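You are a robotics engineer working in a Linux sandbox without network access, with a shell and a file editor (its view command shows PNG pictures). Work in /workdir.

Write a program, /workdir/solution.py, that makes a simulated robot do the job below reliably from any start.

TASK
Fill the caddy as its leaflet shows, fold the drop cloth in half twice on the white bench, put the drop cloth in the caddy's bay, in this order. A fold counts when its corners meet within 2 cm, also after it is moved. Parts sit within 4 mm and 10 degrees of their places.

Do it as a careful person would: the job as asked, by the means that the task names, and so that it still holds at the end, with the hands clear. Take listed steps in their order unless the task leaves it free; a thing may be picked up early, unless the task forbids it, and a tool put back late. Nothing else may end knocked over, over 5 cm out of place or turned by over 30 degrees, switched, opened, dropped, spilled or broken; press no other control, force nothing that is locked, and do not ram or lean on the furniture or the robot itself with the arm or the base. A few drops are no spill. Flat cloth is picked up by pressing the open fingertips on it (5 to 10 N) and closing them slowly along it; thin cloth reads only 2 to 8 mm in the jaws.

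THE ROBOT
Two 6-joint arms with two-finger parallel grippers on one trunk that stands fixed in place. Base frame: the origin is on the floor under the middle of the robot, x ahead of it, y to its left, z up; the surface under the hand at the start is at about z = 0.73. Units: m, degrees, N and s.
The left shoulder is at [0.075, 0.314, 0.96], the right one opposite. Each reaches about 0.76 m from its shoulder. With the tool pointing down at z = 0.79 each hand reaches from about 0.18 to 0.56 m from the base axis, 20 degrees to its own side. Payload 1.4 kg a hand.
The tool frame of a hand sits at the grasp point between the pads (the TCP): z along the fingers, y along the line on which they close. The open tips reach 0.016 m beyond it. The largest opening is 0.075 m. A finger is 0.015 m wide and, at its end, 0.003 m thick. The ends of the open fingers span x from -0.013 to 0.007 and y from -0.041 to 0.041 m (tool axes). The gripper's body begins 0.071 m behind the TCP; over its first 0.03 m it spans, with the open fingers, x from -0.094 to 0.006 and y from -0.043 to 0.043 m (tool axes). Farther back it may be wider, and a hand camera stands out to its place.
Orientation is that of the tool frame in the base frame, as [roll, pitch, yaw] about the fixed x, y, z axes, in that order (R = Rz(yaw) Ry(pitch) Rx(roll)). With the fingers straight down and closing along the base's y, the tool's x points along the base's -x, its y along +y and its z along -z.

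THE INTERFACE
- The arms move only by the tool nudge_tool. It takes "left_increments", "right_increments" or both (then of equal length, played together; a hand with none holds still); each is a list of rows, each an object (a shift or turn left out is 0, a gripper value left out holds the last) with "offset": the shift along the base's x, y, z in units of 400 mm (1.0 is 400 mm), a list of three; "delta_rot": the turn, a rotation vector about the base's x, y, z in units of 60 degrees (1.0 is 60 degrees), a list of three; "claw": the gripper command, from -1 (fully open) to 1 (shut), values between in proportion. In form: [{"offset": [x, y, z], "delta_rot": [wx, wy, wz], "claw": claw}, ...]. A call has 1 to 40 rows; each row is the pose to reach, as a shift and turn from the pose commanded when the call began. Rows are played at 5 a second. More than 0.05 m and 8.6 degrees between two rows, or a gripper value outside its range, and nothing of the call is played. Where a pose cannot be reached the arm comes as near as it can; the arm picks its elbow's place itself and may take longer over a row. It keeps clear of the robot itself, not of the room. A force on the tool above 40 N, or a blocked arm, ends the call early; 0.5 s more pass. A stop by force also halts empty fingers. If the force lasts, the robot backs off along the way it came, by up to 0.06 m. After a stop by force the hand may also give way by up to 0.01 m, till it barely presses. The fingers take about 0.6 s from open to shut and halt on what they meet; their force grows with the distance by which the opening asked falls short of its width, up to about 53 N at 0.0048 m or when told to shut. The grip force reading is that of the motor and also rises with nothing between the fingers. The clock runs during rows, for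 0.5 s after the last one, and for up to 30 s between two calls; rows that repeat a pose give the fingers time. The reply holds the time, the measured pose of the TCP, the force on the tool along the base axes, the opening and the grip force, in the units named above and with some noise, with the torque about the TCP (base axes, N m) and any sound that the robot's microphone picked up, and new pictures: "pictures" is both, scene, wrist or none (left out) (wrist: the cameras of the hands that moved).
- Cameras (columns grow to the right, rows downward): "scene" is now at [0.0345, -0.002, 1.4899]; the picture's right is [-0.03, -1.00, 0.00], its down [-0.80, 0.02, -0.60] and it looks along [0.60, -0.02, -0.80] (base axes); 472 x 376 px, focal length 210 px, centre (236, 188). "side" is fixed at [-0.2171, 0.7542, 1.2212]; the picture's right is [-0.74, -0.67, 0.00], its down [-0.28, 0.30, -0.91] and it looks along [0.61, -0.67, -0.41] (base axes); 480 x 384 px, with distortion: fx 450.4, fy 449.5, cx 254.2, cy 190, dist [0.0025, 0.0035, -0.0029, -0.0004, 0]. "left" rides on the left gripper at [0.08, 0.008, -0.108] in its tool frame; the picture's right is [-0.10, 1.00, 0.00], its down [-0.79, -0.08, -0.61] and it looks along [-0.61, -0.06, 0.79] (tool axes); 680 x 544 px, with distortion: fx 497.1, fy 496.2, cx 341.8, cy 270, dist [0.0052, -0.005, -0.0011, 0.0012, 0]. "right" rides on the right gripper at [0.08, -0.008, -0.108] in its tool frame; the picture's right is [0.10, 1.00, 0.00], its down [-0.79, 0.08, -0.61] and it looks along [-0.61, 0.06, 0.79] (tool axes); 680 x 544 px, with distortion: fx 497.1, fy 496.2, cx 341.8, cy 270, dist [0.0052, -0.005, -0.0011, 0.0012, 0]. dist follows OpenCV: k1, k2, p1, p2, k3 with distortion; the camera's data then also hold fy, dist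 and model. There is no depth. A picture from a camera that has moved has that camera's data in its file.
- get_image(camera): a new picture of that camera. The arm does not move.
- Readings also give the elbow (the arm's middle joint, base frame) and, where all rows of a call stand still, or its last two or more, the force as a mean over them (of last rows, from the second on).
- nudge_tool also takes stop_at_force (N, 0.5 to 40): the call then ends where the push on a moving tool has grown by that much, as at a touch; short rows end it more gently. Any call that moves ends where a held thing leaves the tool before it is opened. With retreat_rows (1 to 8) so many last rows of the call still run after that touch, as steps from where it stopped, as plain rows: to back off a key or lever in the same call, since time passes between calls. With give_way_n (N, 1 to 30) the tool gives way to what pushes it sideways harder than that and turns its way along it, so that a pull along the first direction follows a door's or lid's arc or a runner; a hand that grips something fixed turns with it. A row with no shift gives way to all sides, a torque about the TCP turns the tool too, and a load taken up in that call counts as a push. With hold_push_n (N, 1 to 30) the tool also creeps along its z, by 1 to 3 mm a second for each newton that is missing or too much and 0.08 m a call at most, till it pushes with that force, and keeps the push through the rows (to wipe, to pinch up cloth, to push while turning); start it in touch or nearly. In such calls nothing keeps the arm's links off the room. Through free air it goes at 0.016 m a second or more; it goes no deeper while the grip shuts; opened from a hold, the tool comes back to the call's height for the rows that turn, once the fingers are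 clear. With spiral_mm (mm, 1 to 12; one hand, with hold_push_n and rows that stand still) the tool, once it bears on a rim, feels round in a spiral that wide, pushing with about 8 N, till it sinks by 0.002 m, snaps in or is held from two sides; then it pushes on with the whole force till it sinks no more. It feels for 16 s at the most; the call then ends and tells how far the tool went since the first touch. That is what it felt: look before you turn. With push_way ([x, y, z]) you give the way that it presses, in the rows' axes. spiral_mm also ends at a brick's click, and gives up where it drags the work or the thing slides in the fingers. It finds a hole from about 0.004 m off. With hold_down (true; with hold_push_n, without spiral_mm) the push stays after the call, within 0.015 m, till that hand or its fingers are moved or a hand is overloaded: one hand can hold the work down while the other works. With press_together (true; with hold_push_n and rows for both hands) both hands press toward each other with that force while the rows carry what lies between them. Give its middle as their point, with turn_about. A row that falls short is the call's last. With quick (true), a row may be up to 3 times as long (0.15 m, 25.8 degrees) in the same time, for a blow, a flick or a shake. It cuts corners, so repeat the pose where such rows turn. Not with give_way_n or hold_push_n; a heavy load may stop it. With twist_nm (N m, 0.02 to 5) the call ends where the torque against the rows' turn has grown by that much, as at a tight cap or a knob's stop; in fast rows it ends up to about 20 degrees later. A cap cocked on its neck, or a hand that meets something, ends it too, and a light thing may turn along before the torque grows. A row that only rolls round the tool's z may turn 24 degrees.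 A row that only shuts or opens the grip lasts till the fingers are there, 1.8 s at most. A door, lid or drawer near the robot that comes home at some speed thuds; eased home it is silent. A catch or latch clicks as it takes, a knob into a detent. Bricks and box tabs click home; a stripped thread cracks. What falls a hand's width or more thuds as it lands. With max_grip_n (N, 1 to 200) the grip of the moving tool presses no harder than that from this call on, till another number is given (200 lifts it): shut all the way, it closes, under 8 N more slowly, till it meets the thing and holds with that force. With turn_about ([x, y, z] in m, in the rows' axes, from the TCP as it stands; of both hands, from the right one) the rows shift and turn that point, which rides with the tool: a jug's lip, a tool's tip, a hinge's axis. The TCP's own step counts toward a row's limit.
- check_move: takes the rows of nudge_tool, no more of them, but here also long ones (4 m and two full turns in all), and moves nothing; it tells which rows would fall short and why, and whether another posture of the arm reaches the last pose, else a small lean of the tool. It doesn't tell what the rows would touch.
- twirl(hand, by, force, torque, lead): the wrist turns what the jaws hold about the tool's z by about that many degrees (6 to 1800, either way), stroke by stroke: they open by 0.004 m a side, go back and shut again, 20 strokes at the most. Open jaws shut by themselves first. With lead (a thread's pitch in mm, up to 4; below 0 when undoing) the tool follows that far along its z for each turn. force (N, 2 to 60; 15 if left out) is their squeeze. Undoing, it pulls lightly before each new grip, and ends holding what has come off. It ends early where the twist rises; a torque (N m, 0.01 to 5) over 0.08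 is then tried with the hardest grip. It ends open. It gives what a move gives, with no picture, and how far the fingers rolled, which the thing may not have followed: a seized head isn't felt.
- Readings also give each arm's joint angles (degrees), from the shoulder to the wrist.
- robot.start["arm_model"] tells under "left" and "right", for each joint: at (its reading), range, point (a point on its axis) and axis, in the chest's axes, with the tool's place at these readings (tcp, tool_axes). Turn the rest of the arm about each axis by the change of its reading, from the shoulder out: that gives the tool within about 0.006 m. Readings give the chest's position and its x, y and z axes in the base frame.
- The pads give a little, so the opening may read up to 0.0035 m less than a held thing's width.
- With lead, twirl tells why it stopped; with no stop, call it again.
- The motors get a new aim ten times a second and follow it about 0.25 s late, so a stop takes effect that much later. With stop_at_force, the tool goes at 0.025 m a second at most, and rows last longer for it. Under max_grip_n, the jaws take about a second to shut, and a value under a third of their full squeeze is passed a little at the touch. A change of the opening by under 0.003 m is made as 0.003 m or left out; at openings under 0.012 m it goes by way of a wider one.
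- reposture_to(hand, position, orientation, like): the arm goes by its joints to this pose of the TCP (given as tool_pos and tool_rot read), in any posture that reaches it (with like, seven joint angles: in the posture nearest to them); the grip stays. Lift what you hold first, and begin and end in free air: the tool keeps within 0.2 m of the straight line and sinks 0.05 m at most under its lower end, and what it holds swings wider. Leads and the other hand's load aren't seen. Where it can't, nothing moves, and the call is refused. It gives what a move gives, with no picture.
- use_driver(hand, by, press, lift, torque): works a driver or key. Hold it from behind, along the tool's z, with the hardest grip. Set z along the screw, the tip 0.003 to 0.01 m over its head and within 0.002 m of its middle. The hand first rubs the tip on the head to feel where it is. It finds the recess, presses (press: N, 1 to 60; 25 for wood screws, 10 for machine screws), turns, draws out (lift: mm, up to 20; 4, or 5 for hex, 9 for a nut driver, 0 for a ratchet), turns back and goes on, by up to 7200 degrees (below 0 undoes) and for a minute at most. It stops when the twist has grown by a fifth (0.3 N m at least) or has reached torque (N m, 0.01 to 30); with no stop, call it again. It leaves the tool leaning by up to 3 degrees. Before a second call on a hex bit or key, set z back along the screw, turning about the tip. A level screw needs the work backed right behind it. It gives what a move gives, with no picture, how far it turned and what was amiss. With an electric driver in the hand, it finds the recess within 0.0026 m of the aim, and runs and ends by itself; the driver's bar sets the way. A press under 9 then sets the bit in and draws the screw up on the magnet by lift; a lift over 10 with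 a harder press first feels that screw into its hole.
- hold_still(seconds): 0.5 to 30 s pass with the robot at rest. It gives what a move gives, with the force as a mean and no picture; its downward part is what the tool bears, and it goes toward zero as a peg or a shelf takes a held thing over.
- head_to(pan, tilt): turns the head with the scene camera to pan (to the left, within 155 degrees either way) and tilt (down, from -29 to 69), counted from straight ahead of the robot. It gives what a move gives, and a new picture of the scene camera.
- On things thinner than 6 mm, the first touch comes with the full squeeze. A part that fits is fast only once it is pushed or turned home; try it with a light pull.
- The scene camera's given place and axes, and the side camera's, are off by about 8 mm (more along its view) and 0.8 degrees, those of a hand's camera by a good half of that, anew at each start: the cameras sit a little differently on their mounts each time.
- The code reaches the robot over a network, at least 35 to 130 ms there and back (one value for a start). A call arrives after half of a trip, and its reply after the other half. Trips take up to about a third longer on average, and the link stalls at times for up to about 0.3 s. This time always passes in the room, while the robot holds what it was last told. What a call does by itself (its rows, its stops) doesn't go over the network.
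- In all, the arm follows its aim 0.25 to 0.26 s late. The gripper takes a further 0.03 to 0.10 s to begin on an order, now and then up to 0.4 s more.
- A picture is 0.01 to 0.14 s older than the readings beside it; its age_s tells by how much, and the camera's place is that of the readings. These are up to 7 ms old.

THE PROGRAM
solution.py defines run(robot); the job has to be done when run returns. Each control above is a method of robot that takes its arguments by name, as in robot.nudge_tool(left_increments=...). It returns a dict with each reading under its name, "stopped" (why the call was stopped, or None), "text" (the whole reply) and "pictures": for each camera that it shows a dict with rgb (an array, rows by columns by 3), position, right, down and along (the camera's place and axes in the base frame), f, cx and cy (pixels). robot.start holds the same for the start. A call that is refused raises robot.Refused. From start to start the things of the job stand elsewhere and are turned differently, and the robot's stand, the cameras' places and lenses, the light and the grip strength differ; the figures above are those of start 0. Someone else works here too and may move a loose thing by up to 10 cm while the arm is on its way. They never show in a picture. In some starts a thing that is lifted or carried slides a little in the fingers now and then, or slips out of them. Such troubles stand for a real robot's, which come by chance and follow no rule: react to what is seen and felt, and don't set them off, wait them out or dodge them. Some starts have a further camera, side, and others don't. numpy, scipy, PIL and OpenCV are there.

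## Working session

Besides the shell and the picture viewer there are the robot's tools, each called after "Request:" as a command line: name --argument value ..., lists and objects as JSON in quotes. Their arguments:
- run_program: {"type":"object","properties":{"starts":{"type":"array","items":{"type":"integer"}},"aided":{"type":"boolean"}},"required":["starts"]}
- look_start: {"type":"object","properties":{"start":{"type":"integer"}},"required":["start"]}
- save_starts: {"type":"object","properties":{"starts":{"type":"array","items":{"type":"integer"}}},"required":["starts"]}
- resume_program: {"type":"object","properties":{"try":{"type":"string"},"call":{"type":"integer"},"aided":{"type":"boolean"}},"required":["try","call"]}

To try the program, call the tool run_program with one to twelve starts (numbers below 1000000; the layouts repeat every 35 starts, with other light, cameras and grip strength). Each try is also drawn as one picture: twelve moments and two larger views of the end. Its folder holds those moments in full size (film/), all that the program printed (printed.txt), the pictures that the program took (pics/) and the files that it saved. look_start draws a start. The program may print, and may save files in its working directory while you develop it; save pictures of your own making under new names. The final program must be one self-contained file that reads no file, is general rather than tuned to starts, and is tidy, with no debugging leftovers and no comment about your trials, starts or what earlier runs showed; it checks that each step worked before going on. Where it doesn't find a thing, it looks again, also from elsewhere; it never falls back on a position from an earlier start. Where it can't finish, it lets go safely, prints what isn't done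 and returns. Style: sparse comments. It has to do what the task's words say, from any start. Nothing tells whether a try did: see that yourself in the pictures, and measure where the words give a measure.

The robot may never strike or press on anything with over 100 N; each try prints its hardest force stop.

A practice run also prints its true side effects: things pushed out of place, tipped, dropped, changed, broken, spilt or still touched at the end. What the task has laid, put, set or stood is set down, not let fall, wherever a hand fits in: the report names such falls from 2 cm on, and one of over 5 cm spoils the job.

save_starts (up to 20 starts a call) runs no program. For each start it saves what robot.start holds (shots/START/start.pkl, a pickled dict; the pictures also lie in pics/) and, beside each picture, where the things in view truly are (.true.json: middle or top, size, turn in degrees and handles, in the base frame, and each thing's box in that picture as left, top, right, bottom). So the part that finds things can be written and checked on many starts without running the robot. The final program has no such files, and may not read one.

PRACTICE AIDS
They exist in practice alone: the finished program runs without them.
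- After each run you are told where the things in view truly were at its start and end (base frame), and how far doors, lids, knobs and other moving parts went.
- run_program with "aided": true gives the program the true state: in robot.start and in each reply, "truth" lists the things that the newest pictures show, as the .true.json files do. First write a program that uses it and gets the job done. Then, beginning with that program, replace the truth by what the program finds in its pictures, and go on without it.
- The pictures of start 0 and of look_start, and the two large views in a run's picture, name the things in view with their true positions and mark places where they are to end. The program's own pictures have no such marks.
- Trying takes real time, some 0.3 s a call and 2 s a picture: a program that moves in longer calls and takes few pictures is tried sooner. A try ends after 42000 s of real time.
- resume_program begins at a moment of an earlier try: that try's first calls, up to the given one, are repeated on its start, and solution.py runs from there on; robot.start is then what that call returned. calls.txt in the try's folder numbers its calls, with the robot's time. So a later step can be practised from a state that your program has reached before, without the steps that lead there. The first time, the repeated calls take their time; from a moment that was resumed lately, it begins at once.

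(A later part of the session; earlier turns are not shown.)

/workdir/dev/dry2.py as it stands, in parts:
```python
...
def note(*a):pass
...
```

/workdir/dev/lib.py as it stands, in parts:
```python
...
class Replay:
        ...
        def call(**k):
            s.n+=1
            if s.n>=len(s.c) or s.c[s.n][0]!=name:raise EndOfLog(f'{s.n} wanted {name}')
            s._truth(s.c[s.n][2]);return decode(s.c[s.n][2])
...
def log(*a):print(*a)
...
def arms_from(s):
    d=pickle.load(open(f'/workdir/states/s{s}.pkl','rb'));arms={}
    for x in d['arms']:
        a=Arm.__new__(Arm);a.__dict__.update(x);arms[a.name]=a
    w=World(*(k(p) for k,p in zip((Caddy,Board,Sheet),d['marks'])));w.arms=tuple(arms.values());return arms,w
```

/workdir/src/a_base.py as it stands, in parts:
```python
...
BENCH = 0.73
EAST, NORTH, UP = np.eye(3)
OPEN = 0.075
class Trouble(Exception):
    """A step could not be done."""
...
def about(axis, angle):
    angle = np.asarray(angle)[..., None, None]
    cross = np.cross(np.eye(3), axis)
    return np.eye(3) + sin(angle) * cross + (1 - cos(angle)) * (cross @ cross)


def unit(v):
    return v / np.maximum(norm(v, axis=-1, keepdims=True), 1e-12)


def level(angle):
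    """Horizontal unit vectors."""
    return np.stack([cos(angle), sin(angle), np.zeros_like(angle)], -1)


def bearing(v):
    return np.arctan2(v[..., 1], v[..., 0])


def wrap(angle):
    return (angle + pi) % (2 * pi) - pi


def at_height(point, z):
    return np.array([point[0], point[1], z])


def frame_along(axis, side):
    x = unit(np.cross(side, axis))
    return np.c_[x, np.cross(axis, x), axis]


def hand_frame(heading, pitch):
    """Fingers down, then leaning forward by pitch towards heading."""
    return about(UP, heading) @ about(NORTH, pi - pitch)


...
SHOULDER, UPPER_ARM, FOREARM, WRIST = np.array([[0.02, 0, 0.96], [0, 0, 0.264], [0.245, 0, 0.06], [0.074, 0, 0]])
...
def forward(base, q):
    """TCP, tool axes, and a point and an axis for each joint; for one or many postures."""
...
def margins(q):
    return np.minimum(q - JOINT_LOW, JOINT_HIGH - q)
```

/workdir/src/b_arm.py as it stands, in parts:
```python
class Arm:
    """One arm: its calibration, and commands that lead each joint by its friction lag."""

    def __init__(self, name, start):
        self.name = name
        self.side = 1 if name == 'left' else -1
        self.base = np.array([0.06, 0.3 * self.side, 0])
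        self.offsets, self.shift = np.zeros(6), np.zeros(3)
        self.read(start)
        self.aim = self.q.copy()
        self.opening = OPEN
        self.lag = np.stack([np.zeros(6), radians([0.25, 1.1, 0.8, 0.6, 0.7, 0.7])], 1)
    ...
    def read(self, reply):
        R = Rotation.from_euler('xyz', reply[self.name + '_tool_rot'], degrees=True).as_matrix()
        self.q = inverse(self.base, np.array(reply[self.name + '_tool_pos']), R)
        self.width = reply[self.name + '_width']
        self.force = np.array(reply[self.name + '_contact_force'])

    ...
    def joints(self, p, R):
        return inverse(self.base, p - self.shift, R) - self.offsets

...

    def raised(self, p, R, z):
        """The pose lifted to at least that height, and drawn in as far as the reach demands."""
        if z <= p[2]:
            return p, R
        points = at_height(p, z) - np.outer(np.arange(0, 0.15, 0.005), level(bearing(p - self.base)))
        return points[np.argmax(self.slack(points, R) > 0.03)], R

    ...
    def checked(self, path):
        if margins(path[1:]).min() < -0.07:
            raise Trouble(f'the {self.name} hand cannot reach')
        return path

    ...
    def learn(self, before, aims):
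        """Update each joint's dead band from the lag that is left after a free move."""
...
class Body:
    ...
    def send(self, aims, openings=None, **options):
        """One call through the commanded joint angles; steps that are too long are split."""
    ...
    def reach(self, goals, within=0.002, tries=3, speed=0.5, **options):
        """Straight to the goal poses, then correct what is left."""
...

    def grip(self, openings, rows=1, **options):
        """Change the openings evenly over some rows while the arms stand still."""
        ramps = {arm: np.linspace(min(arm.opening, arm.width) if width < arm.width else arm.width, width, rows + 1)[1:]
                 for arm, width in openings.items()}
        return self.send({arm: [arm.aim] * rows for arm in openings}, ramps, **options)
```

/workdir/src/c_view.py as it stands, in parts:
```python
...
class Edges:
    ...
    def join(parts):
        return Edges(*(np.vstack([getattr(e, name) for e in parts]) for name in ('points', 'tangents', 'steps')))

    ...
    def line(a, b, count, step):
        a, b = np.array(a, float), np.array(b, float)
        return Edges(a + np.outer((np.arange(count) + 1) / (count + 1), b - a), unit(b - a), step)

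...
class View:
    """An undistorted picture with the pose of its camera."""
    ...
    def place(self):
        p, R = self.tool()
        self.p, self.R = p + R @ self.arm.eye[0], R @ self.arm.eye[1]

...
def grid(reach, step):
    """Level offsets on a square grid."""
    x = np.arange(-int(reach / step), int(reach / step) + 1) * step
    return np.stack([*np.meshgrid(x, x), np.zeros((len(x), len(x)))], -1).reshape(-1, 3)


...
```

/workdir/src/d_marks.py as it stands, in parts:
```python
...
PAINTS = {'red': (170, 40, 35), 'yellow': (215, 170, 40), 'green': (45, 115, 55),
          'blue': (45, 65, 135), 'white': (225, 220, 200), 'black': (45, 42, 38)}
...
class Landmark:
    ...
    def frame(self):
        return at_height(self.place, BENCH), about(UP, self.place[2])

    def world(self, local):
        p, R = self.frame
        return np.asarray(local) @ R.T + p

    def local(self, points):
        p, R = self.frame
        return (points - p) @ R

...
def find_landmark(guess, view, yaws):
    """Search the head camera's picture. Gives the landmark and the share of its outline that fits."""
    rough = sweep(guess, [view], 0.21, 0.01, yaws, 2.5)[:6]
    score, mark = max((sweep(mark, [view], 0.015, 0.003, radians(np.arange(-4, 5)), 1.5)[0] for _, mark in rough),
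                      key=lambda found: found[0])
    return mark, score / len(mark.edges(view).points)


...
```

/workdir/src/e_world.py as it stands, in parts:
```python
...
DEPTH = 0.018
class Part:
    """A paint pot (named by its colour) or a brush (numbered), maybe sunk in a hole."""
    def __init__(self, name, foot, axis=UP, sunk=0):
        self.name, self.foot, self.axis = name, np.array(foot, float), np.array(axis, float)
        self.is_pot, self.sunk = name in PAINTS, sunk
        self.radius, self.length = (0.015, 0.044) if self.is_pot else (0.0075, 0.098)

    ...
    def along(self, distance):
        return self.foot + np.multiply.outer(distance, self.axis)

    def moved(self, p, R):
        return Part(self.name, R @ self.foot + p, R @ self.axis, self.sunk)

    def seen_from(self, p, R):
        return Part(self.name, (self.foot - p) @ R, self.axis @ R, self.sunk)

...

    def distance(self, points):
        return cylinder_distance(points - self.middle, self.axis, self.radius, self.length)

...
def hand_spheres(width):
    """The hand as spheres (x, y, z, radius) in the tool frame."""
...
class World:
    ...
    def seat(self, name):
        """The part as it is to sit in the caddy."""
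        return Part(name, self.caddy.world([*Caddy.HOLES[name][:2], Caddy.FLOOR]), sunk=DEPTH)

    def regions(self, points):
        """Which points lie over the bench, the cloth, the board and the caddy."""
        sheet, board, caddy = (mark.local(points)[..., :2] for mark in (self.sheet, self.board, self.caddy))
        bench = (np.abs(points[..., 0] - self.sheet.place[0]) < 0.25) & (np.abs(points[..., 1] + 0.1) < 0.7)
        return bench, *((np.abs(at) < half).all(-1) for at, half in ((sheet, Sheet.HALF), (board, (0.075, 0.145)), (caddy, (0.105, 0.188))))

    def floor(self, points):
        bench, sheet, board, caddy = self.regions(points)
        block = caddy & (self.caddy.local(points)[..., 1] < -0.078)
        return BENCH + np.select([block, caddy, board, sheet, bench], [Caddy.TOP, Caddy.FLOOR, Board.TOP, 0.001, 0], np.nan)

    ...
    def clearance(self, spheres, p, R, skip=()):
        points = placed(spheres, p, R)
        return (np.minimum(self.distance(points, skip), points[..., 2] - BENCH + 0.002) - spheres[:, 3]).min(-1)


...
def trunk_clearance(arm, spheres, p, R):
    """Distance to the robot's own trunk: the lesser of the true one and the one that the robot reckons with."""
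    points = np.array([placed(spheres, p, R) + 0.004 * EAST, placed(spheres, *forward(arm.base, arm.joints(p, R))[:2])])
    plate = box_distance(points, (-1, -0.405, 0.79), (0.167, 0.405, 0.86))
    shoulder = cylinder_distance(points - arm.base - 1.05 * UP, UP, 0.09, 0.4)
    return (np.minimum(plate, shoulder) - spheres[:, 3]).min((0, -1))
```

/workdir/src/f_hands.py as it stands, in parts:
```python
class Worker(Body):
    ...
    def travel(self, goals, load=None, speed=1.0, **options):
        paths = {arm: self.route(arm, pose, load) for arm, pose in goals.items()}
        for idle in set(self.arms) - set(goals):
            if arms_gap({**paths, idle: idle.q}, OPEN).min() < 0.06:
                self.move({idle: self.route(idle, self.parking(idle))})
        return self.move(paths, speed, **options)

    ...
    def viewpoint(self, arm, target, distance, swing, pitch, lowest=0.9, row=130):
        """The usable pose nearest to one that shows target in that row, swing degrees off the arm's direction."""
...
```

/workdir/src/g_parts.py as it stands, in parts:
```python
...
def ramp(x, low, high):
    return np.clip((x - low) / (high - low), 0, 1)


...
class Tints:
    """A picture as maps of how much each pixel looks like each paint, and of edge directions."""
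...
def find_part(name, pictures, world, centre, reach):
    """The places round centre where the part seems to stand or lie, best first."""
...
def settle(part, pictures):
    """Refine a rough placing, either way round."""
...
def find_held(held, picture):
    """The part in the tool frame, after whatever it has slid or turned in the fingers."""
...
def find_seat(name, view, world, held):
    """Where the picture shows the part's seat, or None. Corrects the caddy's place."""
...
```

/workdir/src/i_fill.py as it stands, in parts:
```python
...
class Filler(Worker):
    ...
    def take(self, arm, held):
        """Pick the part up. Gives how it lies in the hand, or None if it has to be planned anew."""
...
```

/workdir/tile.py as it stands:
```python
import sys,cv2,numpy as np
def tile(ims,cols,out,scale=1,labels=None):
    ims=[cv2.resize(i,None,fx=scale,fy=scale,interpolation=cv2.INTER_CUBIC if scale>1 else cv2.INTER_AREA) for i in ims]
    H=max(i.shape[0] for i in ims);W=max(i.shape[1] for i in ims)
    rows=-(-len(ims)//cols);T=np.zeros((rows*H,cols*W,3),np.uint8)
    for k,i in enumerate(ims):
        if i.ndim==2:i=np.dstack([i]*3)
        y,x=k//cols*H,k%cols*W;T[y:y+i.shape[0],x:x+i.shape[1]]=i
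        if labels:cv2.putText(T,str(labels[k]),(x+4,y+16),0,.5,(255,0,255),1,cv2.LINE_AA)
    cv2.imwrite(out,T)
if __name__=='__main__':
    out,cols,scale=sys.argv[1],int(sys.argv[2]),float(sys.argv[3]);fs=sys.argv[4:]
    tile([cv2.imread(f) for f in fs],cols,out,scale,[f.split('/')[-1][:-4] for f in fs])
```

```bash
cd /workdir && cat > /tmp/sag.py <<'E'
exec(open('/workdir/dev/lib.py').read())
import re
np.set_printoptions(precision=1,suppress=True,floatmode='fixed',sign=' ')
for s in (2,5,6,7,9,12,13,16):
    T=open(f'runs/015_start{s}/log.txt').read();arms,W=arms_from(s)
    m=re.findall(r'MOVE (\S+) (\S+) pitch (\S+) lean \S+ \[(.*?)\]',T)[-1];a=arms[m[1]];foot=np.array(m[3].split(),float)
    d=np.array([x[1].split() for x in re.findall(r'seat share (\S+) \[(.*?)\]',T) if float(x[0])>.6],float)
    if not len(d):continue
    r=foot-a.base;u=unit(r*[1,1,0]);dd=np.median(d,0)
    print(s,m[:3],'r %.2f'%norm(r[:2]),'swing %.0f'%np.degrees(bearing(r)),'radial,side,z',np.array([dd@u,dd@np.cross(UP,u),dd[2]]),'offsets',np.degrees(a.offsets),a.shift*1000)
E
OMP_NUM_THREADS=1 python /tmp/sag.py; grep -h -A1 'hover' runs/014_*/log.txt runs/015_*/log.txt | grep -v '^--' | paste - - | grep -E 'notice' | sed 's/np.float64//g; s/array//g; s/F \[.*stop None//; s/  */ /g' | awk '{$1="";print}' | cut -c1-130 | head -50
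```

```text
2 ('1', 'right', '25') r 0.41 swing -24 radial,side,z [-2.9 -3.4  0.0] offsets [-1.0 -1.4  3.1 -0.9  1.4 -0.5] [ 14.0   3.6   0.8]
5 ('blue', 'right', '25') r 0.57 swing 8 radial,side,z [ 0.7  0.6 -0.8] offsets [-0.2  0.7  0.2 -1.4 -0.7 -1.4] [ 6.4 -5.4  5.0]
6 ('black', 'right', '25') r 0.43 swing -0 radial,side,z [-4.6  1.4  0.1] offsets [ 0.7 -0.1  2.0  0.2 -1.8  1.3] [13.0 -0.6  5.6]
9 ('2', 'right', '25') r 0.27 swing -19 radial,side,z [-3.3 -0.4 -0.8] offsets [-0.7 -1.0  1.6 -1.8  1.1 -0.9] [-5.4  1.2 -0.9]
12 ('green', 'right', '25') r 0.31 swing -12 radial,side,z [-4.0 -2.0  0.1] offsets [-0.2 -0.7  0.7 -4.8 -0.7  4.4] [-10.2  -0.1  -1.9]
13 ('0', 'left', '30') r 0.58 swing -58 radial,side,z [-1.8 -3.0  4.5] offsets [-0.3  0.2  0.9  0.2  1.3 -1.8] [  0.9  10.2   4.0]
16 ('white', 'right', '35') r 0.61 swing -13 radial,side,z [ 1.6  0.8 -2.9] offsets [ 1.5  1.0 -4.3 -1.6 -0.3  3.7] [ -9.1  -8.7 -14.1]
 hover right p [0.2763 0.2612 0.8366] pitch 37.1 notice red (([0.2864, 0.293 , 0.7651]), ([-0.01, -0.02, 1. ]), (0.17), (0.19))
 hover right p [0.2832 0.2763 0.8388] pitch 36.6 notice red (([0.2862, 0.284 , 0.7644]), ([ 0.03, -0.03, 1. ]), (0.21), (0.11))
 hover right p [ 0.3834 -0.0392 0.83 ] pitch 5.3 notice red (([ 0.3776, -0.036 , 0.7523]), ([ 0.02, -0.01, 1. ]), (0.31), (0.28))
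 hover left p [0.5447 0.2751 0.8064] pitch 15.9 notice yellow (([0.5547, 0.2805, 0.7436]), ([ 1. , -0.05, 0.01]), (0.42), (0.25))
 hover right p [0.3154 0.0539 0.7808] pitch 36.5 notice yellow (([0.2869, 0.0833, 0.7473]), ([ 0.71, -0.7 , 0.02]), (0.37), (0.31)
 hover right p [ 0.356 -0.0176 0.8046] pitch 52.0 notice yellow (([ 0.3746, -0.0333, 0.7527]), ([-0., -0., 1.]), (0.42), (0.25))
 hover right p [ 0.3752 -0.0335 0.8285] pitch 5.1 notice yellow (([ 0.3793, -0.0363, 0.7522]), ([ 0.02, -0.01, 1. ]), (0.29), (0.2
 hover left p [0.309 0.4894 0.8241] pitch 1.0 notice red (([0.3053, 0.4897, 0.7506]), ([0.01, 0.02, 1. ]), (0.31), (0.31))
 hover right p [ 0.3427 -0.0425 0.8287] pitch 2.3 notice red (([ 0.3424, -0.0407, 0.7529]), ([ 0. , -0.02, 1. ]), (0.31), (0.29))
 hover left p [0.5145 0.3688 0.8185] pitch 1.3 notice red (([0.5158, 0.3704, 0.7516]), ([-0.01, -0. , 1. ]), (0.31), (0.24))
 hover right p [0.3705 0.0303 0.8237] pitch 14.4 notice red (([0.3744, 0.0438, 0.752 ]), ([ 0.02, -0.02, 1. ]), (0.38), (0.38))
 hover right p [ 0.5799 -0.4115 0.8475] pitch 19.8 notice red (([ 0.5929, -0.4165, 0.7748]), ([-0.01, -0. , 1. ]), (0.35), (0.39))
 hover left p [0.6302 0.2209 0.8144] pitch 42.9 notice yellow (([0.6456, 0.2025, 0.7543]), ([-0.02, 0. , 1. ]), (0.34), (0.26))
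 hover right p [0.3845 0.0287 0.8325] pitch 15.7 notice yellow (([0.385 , 0.0361, 0.753 ]), ([ 0.01, -0. , 1. ]), (0.34), (0.34))
 hover left p [0.4049 0.5208 0.8229] pitch 1.0 notice red (([0.4028, 0.5211, 0.7515]), ([0.02, 0.01, 1. ]), (0.36), (0.36))
 hover right p [0.2969 0.0439 0.8219] pitch 19.8 notice red (([0.3045, 0.0524, 0.7533]), ([-0.02, -0. , -1. ]), (0.31), (0.08))
 hover left p [0.2948 0.0732 0.8115] pitch 54.5 notice red (([0.305 , 0.055 , 0.7553]), ([-0.01, 0.02, 1. ]), (0.41), (0.19))
 hover right p [0.2967 0.0477 0.8259] pitch 18.9 notice red (([0.3049, 0.0524, 0.7514]), ([ 0.02, -0. , 1. ]), (0.37), (0.39))
 hover left p [0.5626 0.3694 0.8813] pitch 25.4 notice 0 (([0.5694, 0.3695, 0.7918]), ([ 0.02, -0. , 1. ]), (0.41), (0.41))
 hover right p [0.235 0.1873 0.8336] pitch 25.2 notice green (([0.2289, 0.2099, 0.7649]), ([0.01, 0.01, 1. ]), (0.3), (0.22))
 hover right p [0.2364 0.2014 0.8349] pitch 25.3 notice green (([0.228 , 0.2078, 0.7648]), ([0.01, 0.01, 1. ]), (0.29), (0.16))
 hover right p [0.2602 0.209 0.8201] pitch 23.7 notice green (([0.2775, 0.2345, 0.7665]), ([0.03, 0.02, 1. ]), (0.38), (0.19))
 hover right p [0.2765 0.2296 0.832 ] pitch 24.2 notice green (([0.2734, 0.2117, 0.762 ]), ([-0., -0., 1.]), (0.28), (0.22))
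 hover right p [0.2657 0.1887 0.8096] pitch 21.2 notice green (([0.2947, 0.2839, 0.7638]), ([-0.01, 0. , 1. ]), (0.08), (0.1))
 hover right p [0.2694 0.2212 0.8377] pitch 25.9 notice green (([0.2777, 0.2344, 0.766 ]), ([0.02, 0.01, 1. ]), (0.34), (0.19))
 hover right p [0.2769 0.2289 0.8431] pitch 25.2 notice green (([0.2792, 0.2304, 0.7677]), ([-0., 0., 1.]), (0.26), (0.14))
 hover left p [0.4683 0.4324 0.8771] pitch 29.5 notice 0 (([0.4816, 0.4332, 0.7915]), ([-0. , 0.01, 1. ]), (0.34), (0.34))
 hover right p [0.386 0.2476 0.8432] pitch 46.6 notice white (([0.4068, 0.2738, 0.7642]), ([-0.01, -0.02, 1. ]), (0.19), (0.21))
 hover left p [0.3975 0.2732 0.8258] pitch 25.2 notice white (([0.4097, 0.2652, 0.7645]), ([ 0., -0., 1.]), (0.3), (0.24))
 hover right p [ 0.3236 -0.0159 0.8194] pitch 33.5 notice white (([0.3304, 0.0037, 0.7512]), ([ 0. , -0.01, 1. ]), (0.31), (0.22))
 hover right p [ 0.3222 -0.0071 0.8192] pitch 35.1 notice white (([0.3305, 0.0045, 0.751 ]), ([ 0. , -0.02, 1. ]), (0.3), (0.24))
 hover left p [0.5556 0.3045 0.8811] pitch 25.1 notice 1 (([0.5659, 0.3048, 0.7916]), ([ 0.01, -0. , 1. ]), (0.29), (0.29))
 hover right p [ 0.3222 -0.143 0.8469] pitch 24.0 notice 1 (([ 0.3288, -0.1384, 0.7771]), ([ 0. , -0.02, 1. ]), (0.42), (0.12))
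 hover right p [0.4802 0.1742 0.8431] pitch 41.2 notice blue (([0.4804, 0.1903, 0.7663]), ([ 0.02, -0. , 1. ]), (0.28), (0.21))
 hover right p [0.4702 0.1712 0.82 ] pitch 38.1 notice blue (([0.4838, 0.19 , 0.7672]), ([0.03, 0.03, 1. ]), (0.26), (0.14))
 hover left p [0.4393 0.2889 0.8774] pitch 35.1 notice 1 (([0.4758, 0.2805, 0.7505]), ([ 0.14, 0.99, -0.01]), (0.15), (0.1))
 hover left p [0.4402 0.2905 0.8772] pitch 35.1 notice 1 (([0.5036, 0.2159, 0.7371]), ([ 0.94, -0.35, -0.01]), (0.13), (0.07))
 hover left p [0.4393 0.2901 0.8776] pitch 34.9 notice 1 (([0.5111, 0.2133, 0.738 ]), ([ 0.94, -0.34, -0.01]), (0.15), (0.07))
 hover left p [0.4372 0.2901 0.8621] pitch 34.8 notice 1 (([0.4532, 0.2883, 0.7919]), ([-0.01, 0. , 1. ]), (0.34), (0.34))
 hover left p [0.4409 0.4343 0.8267] pitch 25.0 notice blue (([0.4628, 0.4291, 0.7651]), ([ 0.01, -0. , 1. ]), (0.51), (0.3))
 hover left p [0.4582 0.4262 0.8294] pitch 25.4 notice blue (([0.4631, 0.4291, 0.765 ]), ([ 0.01, -0.01, 1. ]), (0.51), (0.31))
 hover right p [ 0.3246 -0.0585 0.8232] pitch 24.5 notice blue (([ 0.3323, -0.0525, 0.7532]), ([0.02, 0. , 1. ]), (0.47), (0.29))
 hover right p [0.4929 0.1481 0.8238] pitch 35.3 notice black (([0.5026, 0.1601, 0.7532]), ([ 0.01, -0. , 1. ]), (0.51), (0.28))
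 hover right p [ 0.3246 -0.0061 0.8186] pitch 22.7 notice black (([0.3362, 0.0035, 0.754 ]), ([0.04, 0. , 1. ]), (0.45), (0.28))
 hover left p [0.3241 0.2875 0.8337] pitch 25.0 notice red (([0.3216, 0.2979, 0.7648]), ([ 0. , -0.01, 1. ]), (0.44), (0.26))
 hover left p [0.3129 0.2987 0.8347] pitch 25.2 notice red (([0.3208, 0.299 , 0.7646]), ([ 0., -0., 1.]), (0.49), (0.29))
 hover left p [0.5412 0.2017 0.8806] pitch 25.2 notice 2 (([0.5489, 0.1969, 0.7911]), ([ 0.01, -0. , 1. ]), (0.37), (0.37))
 hover right p [ 0.3207 -0.1768 0.8361] pitch 24.2 notice 2 (([ 0.3257, -0.1724, 0.7779]), ([-0.02, -0.01, 1. ]), (0.45), (0.15))
```

```bash
cd /workdir && python - <<'E'
p='src/b_arm.py';s=open(p).read()
s=s.replace('''    def raised(self, p, R, z):''','''    def jacobian(self, point):
        """How a point that rides with the tool moves with each joint."""
        _, _, origins, axes = forward(self.base, self.q + self.offsets)
        return np.cross(axes, point - self.shift - origins).T

    def raised(self, p, R, z):''')
s=s.replace('''        if margins(path[1:]).min() < -0.07:''','''        if (margins(path[1:]) + [0, 0, 0.2, 0, 0, 0]).min() < -0.07:''')
s=s.replace('''    def grip(self, openings''','''    def inch(self, arm, *steps, free=True, **options):
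        """Turn a few joints by these steps in turn, while their friction holds the others."""
        middle, half = arm.lag.T
        before, q, aims = arm.q, arm.q, []
        for step in steps:
            rows = 2 + int(np.abs(step).max() / 0.015)
            aims += list(q + middle + half * np.sign(step) + np.outer(np.arange(1, rows + 1) / rows, step))
            q = q + step
        done = self.send({arm: aims + aims[-1:]}, **options)
        if done and free:
            arm.learn(before, aims)
        return done

    def ease(self, *arms):
        """Stop pushing, without moving."""
        return self.send({arm: [arm.q + arm.lag[:, 0]] * 2 for arm in arms})

    def grip(self, openings''')
open(p,'w').write(s)

p='src/e_world.py';s=open(p).read()
s=s.replace('''    def distance(self, points):
        return cylinder_distance''','''    def levelled(self):
        """Exactly standing or lying, if it nearly is."""
        axis = unit(self.axis * ([0, 0, 1] if abs(self.axis[2]) > 0.99 else [1, 1, 0] if abs(self.axis[2]) < 0.1 else 1))
        return Part(self.name, self.middle - axis * self.length / 2, axis, self.sunk)

    def distance(self, points):
        return cylinder_distance''')
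s=s.replace("(0.015, 0.044) if self.is_pot else (0.0075, 0.098)","(0.015, 0.044) if self.is_pot else (0.007, 0.098)")
s=s.replace("points[..., 2] - BENCH + 0.002)","points[..., 2] - BENCH + 0.004)")
s=s.replace("return (np.minimum(plate, shoulder) - spheres[:, 3]).min((0, -1))","return (np.minimum(plate, shoulder) - spheres[:, 3]).min((0, -1)) - arm.shyness")
open(p,'w').write(s)
p='src/b_arm.py';s=open(p).read()
s=s.replace('''    """One arm: its calibration, and commands that lead each joint by its friction lag."""
''','''    """One arm: its calibration, and commands that lead each joint by its friction lag."""
    shyness = 0
''')
open(p,'w').write(s)
E
cat > src/h_grasp.py <<'E'


# -------------------------------------------------------------------- grasps

SPINS = radians(np.arange(0, 360, 10))


def grips(part):
    """Ways to hold the part, each as the part in the tool frame."""
    ways = []
    for pitch in np.arange(-60, 61, 5) if part.upright else np.arange(-180, 180, 7.5):
        axis = hand_frame(0, radians(pitch)).T @ UP
        spots = ((0.036, 0.002), (0.039, 0.006)) if part.is_pot else ((0.064, 0.002), (0.072, 0.004), (0.054, 0.003))
        if not part.upright:
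            spots = ((0.022, 0.003), (0.022, 0.009), (0.034, 0.006)) if part.is_pot else ((0.05, 0.009), (0.066, 0.009))
        ways += [Part(part.name, depth * UP - height * axis, axis) for height, depth in spots]
    return ways


def pitch_of(held):
    return np.arctan2(-held.axis[0], -held.axis[2])


def holding(held, target, spins, lift=0):
    """Tool poses that put the held part on the target, or above it, turned about its axis."""
    side = NORTH if abs(target.axis[2]) > 0.7 else UP
    R = frame_along(target.axis, side) @ about(UP, spins) @ frame_along(held.axis, NORTH).T
    return target.foot - R @ held.foot + lift * UP, R


def stand_off(p, R):
    """From where the open hand looks at a part and goes to grasp it."""
    return p + R @ [0.01, 0, -0.055], R


def comfort(world, arm, helds, target, gap):
    """For each grip and spin how well the arm can work at the target; negative if it cannot."""
    p, R = (np.array(a) for a in zip(*(holding(held, target, SPINS) for held in helds)))
    away = stand_off(p, R)[0]
    stations = np.array([p, p + (0.022 + target.sunk) * UP, away, (p + away) / 2])
    q = arm.joints(stations, R)
    stretch = 1 / np.maximum(sin(np.minimum(q[..., 2].min(0) + 1.33, pi / 2)), 0.1)
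    room = np.minimum(0.1 * (margins(q).min((0, -1)) - 0.04), 0.012)
    room[(R[..., 2, 2] > -0.45) | (np.abs(bearing(p - arm.base)) > 1.9) | (stretch > 2.6)] = -1
    spheres = hand_spheres(2 * (target.radius + gap))
    for at in stations:
        ok = room > 0
        room[ok] = np.minimum(room[ok], world.clearance(spheres, at[ok], R[ok], (target.name,)) - 0.002)
        ok = room > 0
        room[ok] = np.minimum(room[ok], trunk_clearance(arm, spheres, at[ok], R[ok]) - 0.003)
    askew = np.abs(wrap(bearing(np.cross(R[..., 1], UP)) - bearing(p - arm.base)))
    return np.where(room > 0, room + 0.032 - 0.006 * (1 + R[..., 2, 2]) - 0.002 * askew - 0.008 * stretch, -1)


def resting_places(world, part, wish, count, axis=UP):
    """Free and flat places near the wished one, off the cloth if that can be."""
    spots = at_height(wish, 0) + grid(0.26, 0.0125)
    around = world.floor(spots[:, None] + (part.radius + 0.015 if axis[2] else part.length / 2 + 0.01) * level(np.arange(8) * pi / 4))
    spots[:, 2] = around[:, 0]
    free = world.distance(spots + 0.055 * UP, (part.name,))
    _, cloth, _, caddy = world.regions(spots)
    usable = (np.ptp(around, axis=1) < 0.0005) & (np.abs(world.sheet.local(spots)[:, 0] + 0.035) < 0.135) & ~caddy & (free > 0.035)
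    cost = norm((spots - wish)[:, :2], axis=1) - 2 * np.minimum(free, 0.055) + cloth * (0.15 if part.is_pot else 0.3)
    cost[~usable] = np.inf
    for _ in range(count):
        if cost.min() < np.inf:
            spot = spots[cost.argmin()]
            cost[norm(spots - spot, axis=1) < 0.04] = np.inf
            yield Part(part.name, spot if axis[2] else spot + part.radius * UP - axis * part.length / 2, axis)


class Move(NamedTuple):
    worth: float
    arm: Arm
    held: Part
    target: Part
    spin: float


def move_to(world, arm, ways, target):
    """The best way to put a part on the target, or None; ways holds grips and how good each is to take."""
    puts = comfort(world, arm, [held for held, _ in ways], target, 0.004 if target.sunk else 0.007) if ways else ()
    moves = [Move((value + put.max() + 2 * min(value, put.max())) / 4 - 0.005 * ramp(pitch_of(held), 0.4, 0.1),
                  arm, held, target, SPINS[put.argmax()]) for (held, value), put in zip(ways, puts) if put.max() > 0]
    return max(moves, key=lambda move: move.worth, default=None)


def best_move(world, part, picks, stages=range(4)):
    """Where a part had best go next: its seat, between the arms, upright near one arm, or lying another way."""
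    places = {1: lambda arm: resting_places(world, part, np.array([0.33, 0, 0]), 14),
              2: lambda arm: resting_places(world, part, arm.base + 0.3 * level(-0.6 * arm.side), 6),
              3: lambda arm: (place for way in (0, 0.8, -0.8, 1.6, 2.4) for place in resting_places(
                  world, part, arm.base + 0.3 * level(-0.7 * arm.side), 1, level(way * arm.side)))}
    options = []
    for stage in stages:
        for arm, ways in picks.items():
            if not stage:
                low, high = (0.15, 0.9) if len(ways) > 1 else (-0.3, 1)
                move = move_to(world, arm, [way for way in ways if low < pitch_of(way[0]) < high], world.seat(part.name))
                options += [move._replace(worth=move.worth - 0.012 * (arm.side > 0))] if move else []
                continue
            for target in places[stage](arm) if ways else ():
                if norm(target.middle - part.middle) > 0.04 or target.axis @ part.axis < 0.8 or len(ways) == 1:
                    move = move_to(world, arm, ways, target)
                    then = move and (move if stage == 2 else plan_move(world, target, range(stage)))
                    if then:
                        options.append(move._replace(worth=min(move.worth, then.worth) - 0.006))
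                        if move.worth > 0.024:
                            break
        best = max(options, key=lambda move: move.worth, default=None)
        if best and (stage or best.worth > 0.026):
            break
    return best


def plan_move(world, part, stages=range(4)):
    helds = grips(part)
    picks = {arm: [way for way in zip(helds, comfort(world, arm, helds, part, 0.006).max(1)) if way[1] > 0] for arm in world.arms}
    return best_move(world, part, picks, stages)
E
cat dev/t_plan.py
```

```text
exec(open('/workdir/dev/lib.py').read())
def layout(s):
    T={}
    for f in glob.glob(f'/workdir/shots/{s}/pics/*.true.json'):
        for t in json.load(open(f))['things']:T[t['name']]=t
    oc=np.array(T['drop cloth']['own_corners']);c=T['paint caddy'];b=T['brown project board']
    W=World(Caddy([*c['centre'][:2],radians(c['yaw'])]),Board([*b['centre'][:2],radians(b['yaw'])]),Sheet([*oc.mean(0)[:2],bearing(oc[3]+oc[2]-oc[0]-oc[1])]))
    for c in PAINTS:
        t=T.get(c+' paint pot',dict(centre=[.173,.31,.752],tilt=0,yaw=0));ax=UP if t['tilt']<30 else level(radians(t['yaw']-90))*FLIP
        W.parts[c]=Part(c,np.array(t['centre'])-.022*ax,ax)
    return W
FLIP=int(os.environ.get('FLIP',1))
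if __name__=='__main__':
  for s in map(int,sys.argv[1:]):
    W=layout(s);st=shot(s);arms=[Arm(h,st) for h in ('left','right')];W.arms=arms;o=[];t0=time.time()
    for group in (list(PAINTS),[0,1,2]):
        todo=list(group);stuck=0
        while todo and stuck<len(todo):
            n=todo.pop(0);txt=''
            for k in range(4):
                m=plan_move(W,W.parts[n])
                if m is None:txt+='X';break
                t=m.target;stage=not m.lean;txt+='%s%d%s '%(m.arm.name[0],round(np.degrees(pitch_of(m.held))),'+-'[int(m.lean<0)] if m.lean else 'L' if not t.upright else 'C' if W.regions(t.foot)[1] else 'b');W.parts[n]=t
                if stage==0:break
            o.append(f'{str(n)[:3]} {txt}'.strip())
            if m is None or stage:todo.append(n);stuck+=1
            else:stuck=0
        if todo:o.append('FAIL')
    print(s,'%.0fs'%(time.time()-t0),'|'.join(o),flush=True)
```

```bash
cd /workdir && cat > src/i_fill.py <<'E'


# --------------------------------------------------------- filling the caddy

SURE = 0.16
LIFT = np.eye(6)[1]
PROBES = np.array([(0, 0), (0, 0), (0, 0), (-1, 0), (1, 0), (0, 1), (0, -1), (-2, 0), (2, 0)]) * 0.0013


class Filler(Worker):
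    """Brings pots and brushes to the caddy."""

    def glance(self, arm):
        return Tints(self.picture(arm), self.world)

    def notice(self, name, pictures, centre, reach, least=SURE):
        """Look for the part round centre and remember where it is."""
        parts = self.world.parts
        found = [settle(parts[name], pictures)] if name in parts else []
        if not found or found[0].score < 1.5 * SURE:
            found += find_part(name, pictures, self.world, centre, reach)
        found = [part for part in found if all(other.distance(part.middle) > 0 for other in parts.values() if other.name != name)]
        best = max(found, key=lambda part: part.score, default=None)
        log('   notice', name, best and f'{best.middle} {best.axis.round(2)} {best.score:.2f} {best.rival:.2f}')  #D
        if best is None or best.score < least:
            return False
        parts[name] = best.levelled()
        return True

    def search(self, name):
        """Look for a part from above, first where it was last seen and then all over the bench."""
        world = self.world
        x = world.sheet.place[0]
        last = world.parts[name].middle if name in world.parts else np.array([x - 0.2, world.board.place[1], BENCH])
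        spots = [np.array([x + dx, y, BENCH]) for dx in (-0.19, 0, 0.15) for y in (-0.55, -0.35, -0.15, 0.05, 0.25, 0.45)]
        for spot in [last] + sorted(spots, key=lambda spot: norm(spot - last)):
            arm = self.left if spot[1] > 0 else self.right
            pose = self.viewpoint(arm, spot, 0.32, 0, 0, lowest=0.88)
            if pose:
                self.travel({arm: pose}, openings={arm: OPEN}, rest=1, pictures='wrist')
                if self.notice(name, [self.glance(arm)], spot, 0.2):
                    return
        raise Trouble(f'{Part(name, last)} was not found')

    def roomy_opening(self, part, p, R):
        """The widest opening with which the fingers get to and from a grasp."""
        points = np.linspace(p, stand_off(p, R)[0], 4)
        for gap in (0.011, 0.009, 0.007, 0.005):
            if self.world.clearance(hand_spheres(2 * (part.radius + gap)), points, R, (part.name,)).min() > 0.004:
                break
        return 2 * (part.radius + gap)

    def take(self, arm, held):
        """Pick the part up. Gives how it lies in the hand, or None if it has to be planned anew."""
        world, name = self.world, held.name
        part = world.parts[name]
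        spin = SPINS[comfort(world, arm, [held], part, 0.006).argmax()]
        p, R = holding(held, part, spin)
        self.travel({arm: stand_off(p, R)}, openings={arm: self.roomy_opening(part, p, R)}, rest=1, pictures='wrist')
        note(self, 'hover', arm)  #D
        if not self.notice(name, [self.glance(arm)], part.middle, 0.12):
            self.search(name)
            return None
        seen = world.parts[name]
        if norm(seen.middle - part.middle) > 0.012 or seen.axis @ part.axis < 0.97:
            return None
        p, R = holding(held, seen, spin)
        arrived = self.move({arm: arm.line([((p + stand_off(p, R)[0]) / 2, R), (p, R)])}, 0.3)
        if arrived and norm(arm.pose()[0] - p) > 0.003:
            arrived = self.reach({arm: (p, R)}, 0.003, 2, 0.2)
        log('   grasp miss', (1000 * (p - arm.pose()[0]) @ R).round(1), arrived)  #D
        if not arrived and norm(arm.pose()[0] - p) > 0.005:
            arm.shyness += 0.008
            self.move({arm: arm.line([stand_off(p, R)])}, 0.3)
            return None
        self.grip({arm: 0}, max_grip_n=28 if part.is_pot else 36)
        note(self, 'gripped', arm)  #D
        p, R = arm.pose()
        if abs(arm.width - 2 * part.radius + 0.0015) > 0.004:
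            self.let_go(arm, seen)
            return None
        guess = seen.seen_from(p, R)
        guess.foot[1] = guess.axis[1] = guess.sunk = 0
        self.move({arm: arm.line([(p + (0.022 + part.sunk) * UP, R)])}, 0.25, rest=1, pictures='wrist')
        note(self, 'lifted', arm)  #D
        return self.inspect(arm, guess)[0]

    def inspect(self, arm, held):
        """How the part lies in the hand now, and the picture that shows it."""
        if arm.width < 1.4 * held.radius:
            raise Dropped
        picture = self.glance(arm)
        seen, score = find_held(held, picture)
        log('   held', (1000 * seen.foot).round(1), '%.1f' % np.degrees(pitch_of(seen)), 'moved', (1000 * (seen.foot - held.foot)).round(1), '%.2f' % score)  #D
        return seen if score > 0.12 else held, picture.view

    def let_go(self, arm, part):
        self.ease(arm)
        p, R = arm.pose()
        self.grip({arm: self.roomy_opening(part, p, R)}, 3)
        log('   opening moved', (1000 * (arm.pose()[0] - p)).round(1))  #D
        self.move({arm: arm.line([stand_off(p, R)])}, 0.3, rest=1, pictures='wrist')
        note(self, 'left', arm)  #D

    def poise(self, arm, held, p, R, height):
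        """Go to where the shoulder alone would lower the hand by that height to the pose."""
        q = arm.joints(p, R)
        lever = norm((p + R @ held.foot - arm.base - arm.shift)[:2]) - SHOULDER[0]
        return self.move({arm: arm.line([arm.pose(q - LIFT * height / lever)])}, 0.25, rest=1, pictures='wrist')

    def set_down(self, arm, held, target, spin):
        self.travel({arm: holding(held, target, spin, 0.025)}, held, rest=1, pictures='wrist')
        note(self, 'above', arm)  #D
        held = self.inspect(arm, held)[0]
        p, R = holding(held, target, spin)
        self.poise(arm, held, p, R, 0.011)
        for _ in range(4):
            before = arm.q[1]
            step = max(arm.pose()[0][2] - p[2], 0) / -arm.jacobian(target.foot)[2, 1] + 0.015
            self.inch(arm, step * LIFT, free=False)
            log('   down', (1000 * (arm.pose()[0] - p)).round(1), 'short %.2f' % np.degrees(before + step - arm.q[1]), np.degrees(held.moved(*arm.pose()).axis[:2]).round(1))  #D
            if before + step - arm.q[1] > 0.008:
                break
        self.world.parts[held.name] = target
        self.let_go(arm, target)
        self.notice(held.name, [self.glance(arm)], target.middle, 0.1)

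    def enter(self, arm, held, seat, spin):
        """Bring the part's foot into its hole: the wrist aims, the shoulder lowers. Gives the grip and seat, or None."""
        bias, misses, aimings = np.zeros(3), 0, 0
        self.poise(arm, held, *holding(held, seat, spin, DEPTH), 0.007)
        while misses < len(PROBES):
            held, view = self.inspect(arm, held)
            seat = find_seat(held.name, view, self.world, held) or seat
            part = held.moved(*arm.pose())
            ahead = unit((part.foot - view.p) * [1, 1, 0])
            wanted = seat.along(DEPTH - 0.0007) + PROBES[misses] @ [ahead, np.cross(UP, ahead)]
            J, steps = arm.jacobian(part.foot), np.zeros(6)
            steps[[1, 3, 4]] = np.linalg.solve(J[:, [1, 3, 4]], wanted - part.foot - bias)
            tilt = norm(np.cross(held.moved(*arm.pose(arm.q + steps)).axis, UP))
            height, lever = -steps[1] * J[2, 1], -J[2, 1]
            errors = np.abs(steps) * norm(J, axis=0) * (1 - LIFT)
            log('   aim h %.1f' % (1000 * height), 'wrist', (1000 * steps * norm(J, axis=0))[3:5].round(1), 'tilt %.1f' % np.degrees(tilt), 'lag', np.degrees(arm.lag[[1, 3, 4]]).round(2).tolist())  #D
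            aimings += 1
            if aimings > 9:
                misses, aimings = misses + 1, 0
            elif height < 0.0015:
                self.inch(arm, (height - 0.006) / lever * LIFT, free=False, pictures='wrist')
            elif tilt > 0.045 + 0.005 * aimings:
                self.poise(arm, held, *holding(held, seat, spin, DEPTH), 0.007)
            elif errors.max() > 0.0006 + 0.0001 * aimings or height > 0.014:
                steps[1] = (height > 0.012) * (height - 0.007) / lever
                self.inch(arm, steps * (errors > 0.0005) + steps * LIFT, pictures='wrist')
            else:
                self.inch(arm, (steps[1] + 0.016 + 0.001 / lever) * LIFT, free=False, pictures='wrist')
                view = self.picture(arm)
                seat = find_seat(held.name, view, self.world, held) or seat
                foot = held.moved(*arm.pose()).foot
                off = foot + bias - seat.along(DEPTH)
                log('TRY', held.name, misses, aimings, 'r %.2f' % lever, 'aimed', (1000 * steps * norm(J, axis=0))[3:5].round(1), 'at', (1000 * np.array([off @ ahead, off @ np.cross(UP, ahead), off[2]])).round(1), 'IN' if off[2] < -0.0022 else 'OUT', 'lag2 %.2f' % np.degrees(arm.aim[1] - arm.q[1] - arm.lag[1].sum()))  #D
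                if off[2] < -0.0022 and self.push_home(arm, held, seat, spin):
                    return held, seat
                if abs(off[2]) < 0.004:
                    bias -= 0.6 * (foot - view.p) * (off[2] + 0.0005) / (foot - view.p)[2]
                misses, aimings = misses + 1, 0
                self.inch(arm, (min(off[2], 0) - 0.006) / lever * LIFT, free=False, pictures='wrist')
        return None

    def push_home(self, arm, held, seat, spin):
        """Lower the part to the bottom of its hole; False if it sticks, and then it is drawn out again."""
        p, R = holding(held, seat, spin)
        for lift, least in ((0.008, 0.014), (-0.003, 0.009), (-0.007, 0.009)):
            self.move({arm: arm.line([(p + lift * UP, R)])}, 0.15, free=False)
            left = held.moved(*arm.pose()).foot[2] - seat.foot[2]
            log('   push', '%.1f' % (1000 * left), (1000 * (arm.pose()[0] - p)).round(1))  #D
            if left < 0.003:
                break
            if left > least + 0.002:
                self.move({arm: arm.line([(p + (DEPTH + 0.004) * UP, R)])}, 0.2, free=False)
                return False
        return True

    def insert(self, arm, held, spin):
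        """Seat the part. Gives how it lies in the hand if that has to be planned anew."""
        world, name = self.world, held.name
        planned = world.seat(name)
        self.travel({arm: holding(held, planned, spin, DEPTH + 0.03)}, held, rest=1, pictures='wrist')
        note(self, 'over', arm)  #D
        seen, view = self.inspect(arm, held)
        seat = find_seat(name, view, world, seen)
        log('   seat', seat and (1000 * (seat.foot - planned.foot)).round(1))  #D
        if seat is None:
            self.refind_caddy()
        if seat is None or norm(seat.foot - planned.foot) > 0.02 or seen.axis @ held.axis < 0.98:
            return seen
        result = self.enter(arm, seen, seat, spin)
        if result is None:
            raise Trouble(f'{held} does not go into its hole')
        seat = world.parts[name] = result[1]
        self.let_go(arm, seat)
        if self.notice(name, [self.glance(arm)], seat.middle, 0.1, 0.1):
            part = world.parts[name]
            log('SEATED', name, (1000 * (part.middle - seat.middle)).round(1), part.axis, 't %.0f' % self.reply['time'])  #D
            if norm(part.middle - seat.middle) < 0.006 and part.axis[2] > 0.99:
                world.done.add(name)
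        return None

    def refind_caddy(self):
        view = View(self.call('head_to', pan=-35, tilt=55)['pictures']['scene'])
        caddy, share = find_landmark(self.world.caddy, view, radians(np.arange(-42, 43, 6)))
        if share > 0.3:
            self.world.caddy.place = caddy.place
            self.world.parts.update({name: self.world.seat(name) for name in self.world.done})

    def deliver(self, arm, held, target):
        """Put the held part on the target, or else on the next best one; at worst back where it was."""
        world = self.world
        source = world.parts[held.name]
        for _ in range(4):
            move = move_to(world, arm, [(held, 1)], world.seat(held.name) if target.sunk else target)
            move = move or best_move(world, source, {arm: [(held, 1)]})
            if move is None or not move.target.sunk:
                break
            held = self.insert(arm, held, move.spin)
            if held is None:
                return
        if move is None or move.target.sunk:
            move = best_move(world, source, {arm: [(held, 1)]}, (1, 2, 3))
        if move is None:
            raise Trouble(f'there is no place for {held}')
        self.set_down(arm, held, move.target, move.spin)

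    def advance(self, name):
        """Bring the part one move nearer to its seat. False if no hand gets at it."""
        world = self.world
        if name not in world.parts:
            self.search(name)
        move = plan_move(world, world.parts[name])
        if move is None:
            log('NOPLAN', name)  #D
            return False
        log('MOVE', name, move.arm.name, 'pitch %.0f' % np.degrees(pitch_of(move.held)), 'worth %.3f' % move.worth, move.target.foot, 't %.0f' % self.reply['time'])  #D
        try:
            held = self.take(move.arm, move.held)
            if held:
                self.deliver(move.arm, held, move.target)
        except Dropped:
            log('DROPPED', name)  #D
            world.parts[name] = Part(name, at_height(move.arm.pose()[0], BENCH))
            self.search(name)
        return True

    def fill(self, views):
        world = self.world
        pictures = [Tints(view, world) for view in views if view.arm is self.left]
        for name in sorted(PAINTS, key='white'.__eq__):
            self.notice(name, pictures, world.board.frame[0], 0.28, 0.11)
        for group in (list(PAINTS), [0, 1, 2]):
            for name in group * 3:
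                for _ in range(7):
                    if name in world.done or not self.advance(name):
                        break
            missing = [str(Part(name, UP)) for name in group if name not in world.done]
            if missing:
                raise Trouble(f'not in the caddy: {", ".join(missing)}')
E
sed -i "s/stage=not m.lean;/stage=not t.sunk;/; s/'+-'\[int(m.lean<0)\] if m.lean else/'.%02d'%(1000*m.worth) if t.sunk else/" dev/t_plan.py
(OMP_NUM_THREADS=1 python dev/t_plan.py 0 1 2 3 4 5 6 7 8 9 > /tmp/p1.txt 2>&1 & OMP_NUM_THREADS=1 python dev/t_plan.py 10 11 12 13 14 15 16 17 18 19 > /tmp/p2.txt 2>&1; wait); cat /tmp/p1.txt /tmp/p2.txt
```

```text
0 26s red l53b r30.30|yel l25b r25.31|gre l55b r25.31|blu l25b r30.31|whi l30b r25.31|bla l25b r25.31|0 l30b r25.35|1 l30b r30.34|2 l30b r30.34
1 36s red r35.27|yel l105L l60b r35.29|gre r25.30|blu l25C r25.24|whi X|bla l25C r25.31|whi X|FAIL|0 l40b r25.35|1 l40b r25.34|2 r50.31
2 19s red X|yel l25C r25.32|gre l-52C r25.32|blu r40.29|whi l30C r25.31|bla l30C r25.32|red X|FAIL|0 l35b r25.35|1 l35b r30.34|2 l35b r30.34
3 19s red l25C r35.31|yel l45C r35.31|gre l30C r35.31|blu r45.29|whi l45C r45.30|bla l25C r50.30|0 l25b r40.34|1 l25b r50.26|2 r50.22
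4 37s red l25C r25.31|yel l25C r25.31|gre r50.27|blu r50.22|whi l45C r25.32|bla r-45b r20.30|0 l35b r25.34|1 l35b r25.33|2 l35b r25.32
5 17s red l25b r40.30|yel l25b r30.30|gre l-60L l53b r25.31|blu l25b r40.30|whi r50.29|bla l25b r25.31|0 l30b r25.35|1 l25b r25.34|2 l25b r25.34
6 27s red l25C r40.29|yel r50.26|gre l50C r25.30|blu l25C r35.31|whi l30C r25.31|bla r50.30|0 l25b r35.34|1 l30b r30.34|2 l30b r30.34
7 13s red r45.27|yel l30b r25.30|gre l30b r25.31|blu l25b r25.30|whi l30b r25.30|bla r30.29|0 l30b r25.34|1 l30b r30.33|2 l30b r25.33
8 20s red l25C r25.32|yel l25C r25.31|gre X|blu r40.29|whi l35C r25.30|bla r55C r25.30|gre l-75L l45C r20.31|0 l30b r25.35|1 l30b r30.33|2 l30b r30.33
9 16s red l25C r25.32|yel l30C r25.32|gre l25C r25.31|blu r30.30|whi l30C r25.31|bla l25C r20.31|0 l35b r25.35|1 l35b r30.34|2 l35b r25.34
10 32s red l25C r25.31|yel l25C r25.31|gre r50.28|blu l25C r25.31|whi l113L l45C r25.30|bla l-120L l45C r25.30|0 l25b r25.34|1 l25b r30.33|2 l25b r25.33
11 18s red l25C r20.31|yel l53C r20.31|gre l25C r25.32|blu l25C r25.30|whi r50.28|bla l30C r25.31|0 l35b r25.35|1 l35b r30.34|2 l35b r30.34
12 15s red l25C r25.32|yel r40.29|gre r30.31|blu l30C r25.31|whi l25C r25.31|bla l20C r25.31|0 l35b r25.35|1 l35b r25.34|2 l35b r30.33
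13 18s red l25b r25.30|yel l25b r25.30|gre l30b r25.30|blu l30b r25.31|whi l25b r25.32|bla l25b r25.31|0 l25b r25.35|1 l25b r25.35|2 l25b r25.34
14 10s red r30.31|yel l25C r25.31|gre l53C r25.32|blu r30.30|whi r50.28|bla l35C r25.32|0 l25b r35.34|1 l30b r35.34|2 l30b r30.34
15 21s red l113L l45C r25.32|yel l25C r25.31|gre l25C r25.31|blu l30C r25.32|whi l25C r25.32|bla r50.29|0 l35b r25.35|1 l35b r30.33|2 l35b r30.32
16 20s red l30C r35.30|yel l25C r35.30|gre l25C r35.31|blu l40C r45.30|whi r50.29|bla r50.30|0 l25b r40.34|1 l25b r45.25|2 r50.24
17 22s red l25b r25.30|yel l25b r25.31|gre l40b r25.31|blu l53b r25.32|whi l25b r25.32|bla r25.31|0 l35b r25.35|1 l35b r25.34|2 l35b r25.35
18 17s red r50.28|yel l53C r40.29|gre l25C r25.30|blu l35C r45.30|whi l25C r35.31|bla l30C r25.31|0 l35b r25.35|1 l35b r25.34|2 l35b r25.34
19 16s red r40.25|yel l25C r30.30|gre l25C r25.31|blu l25C r45.30|whi r50.29|bla l-113L l53C r25.31|0 l35b r25.35|1 l35b r25.34|2 l35b r25.34
```

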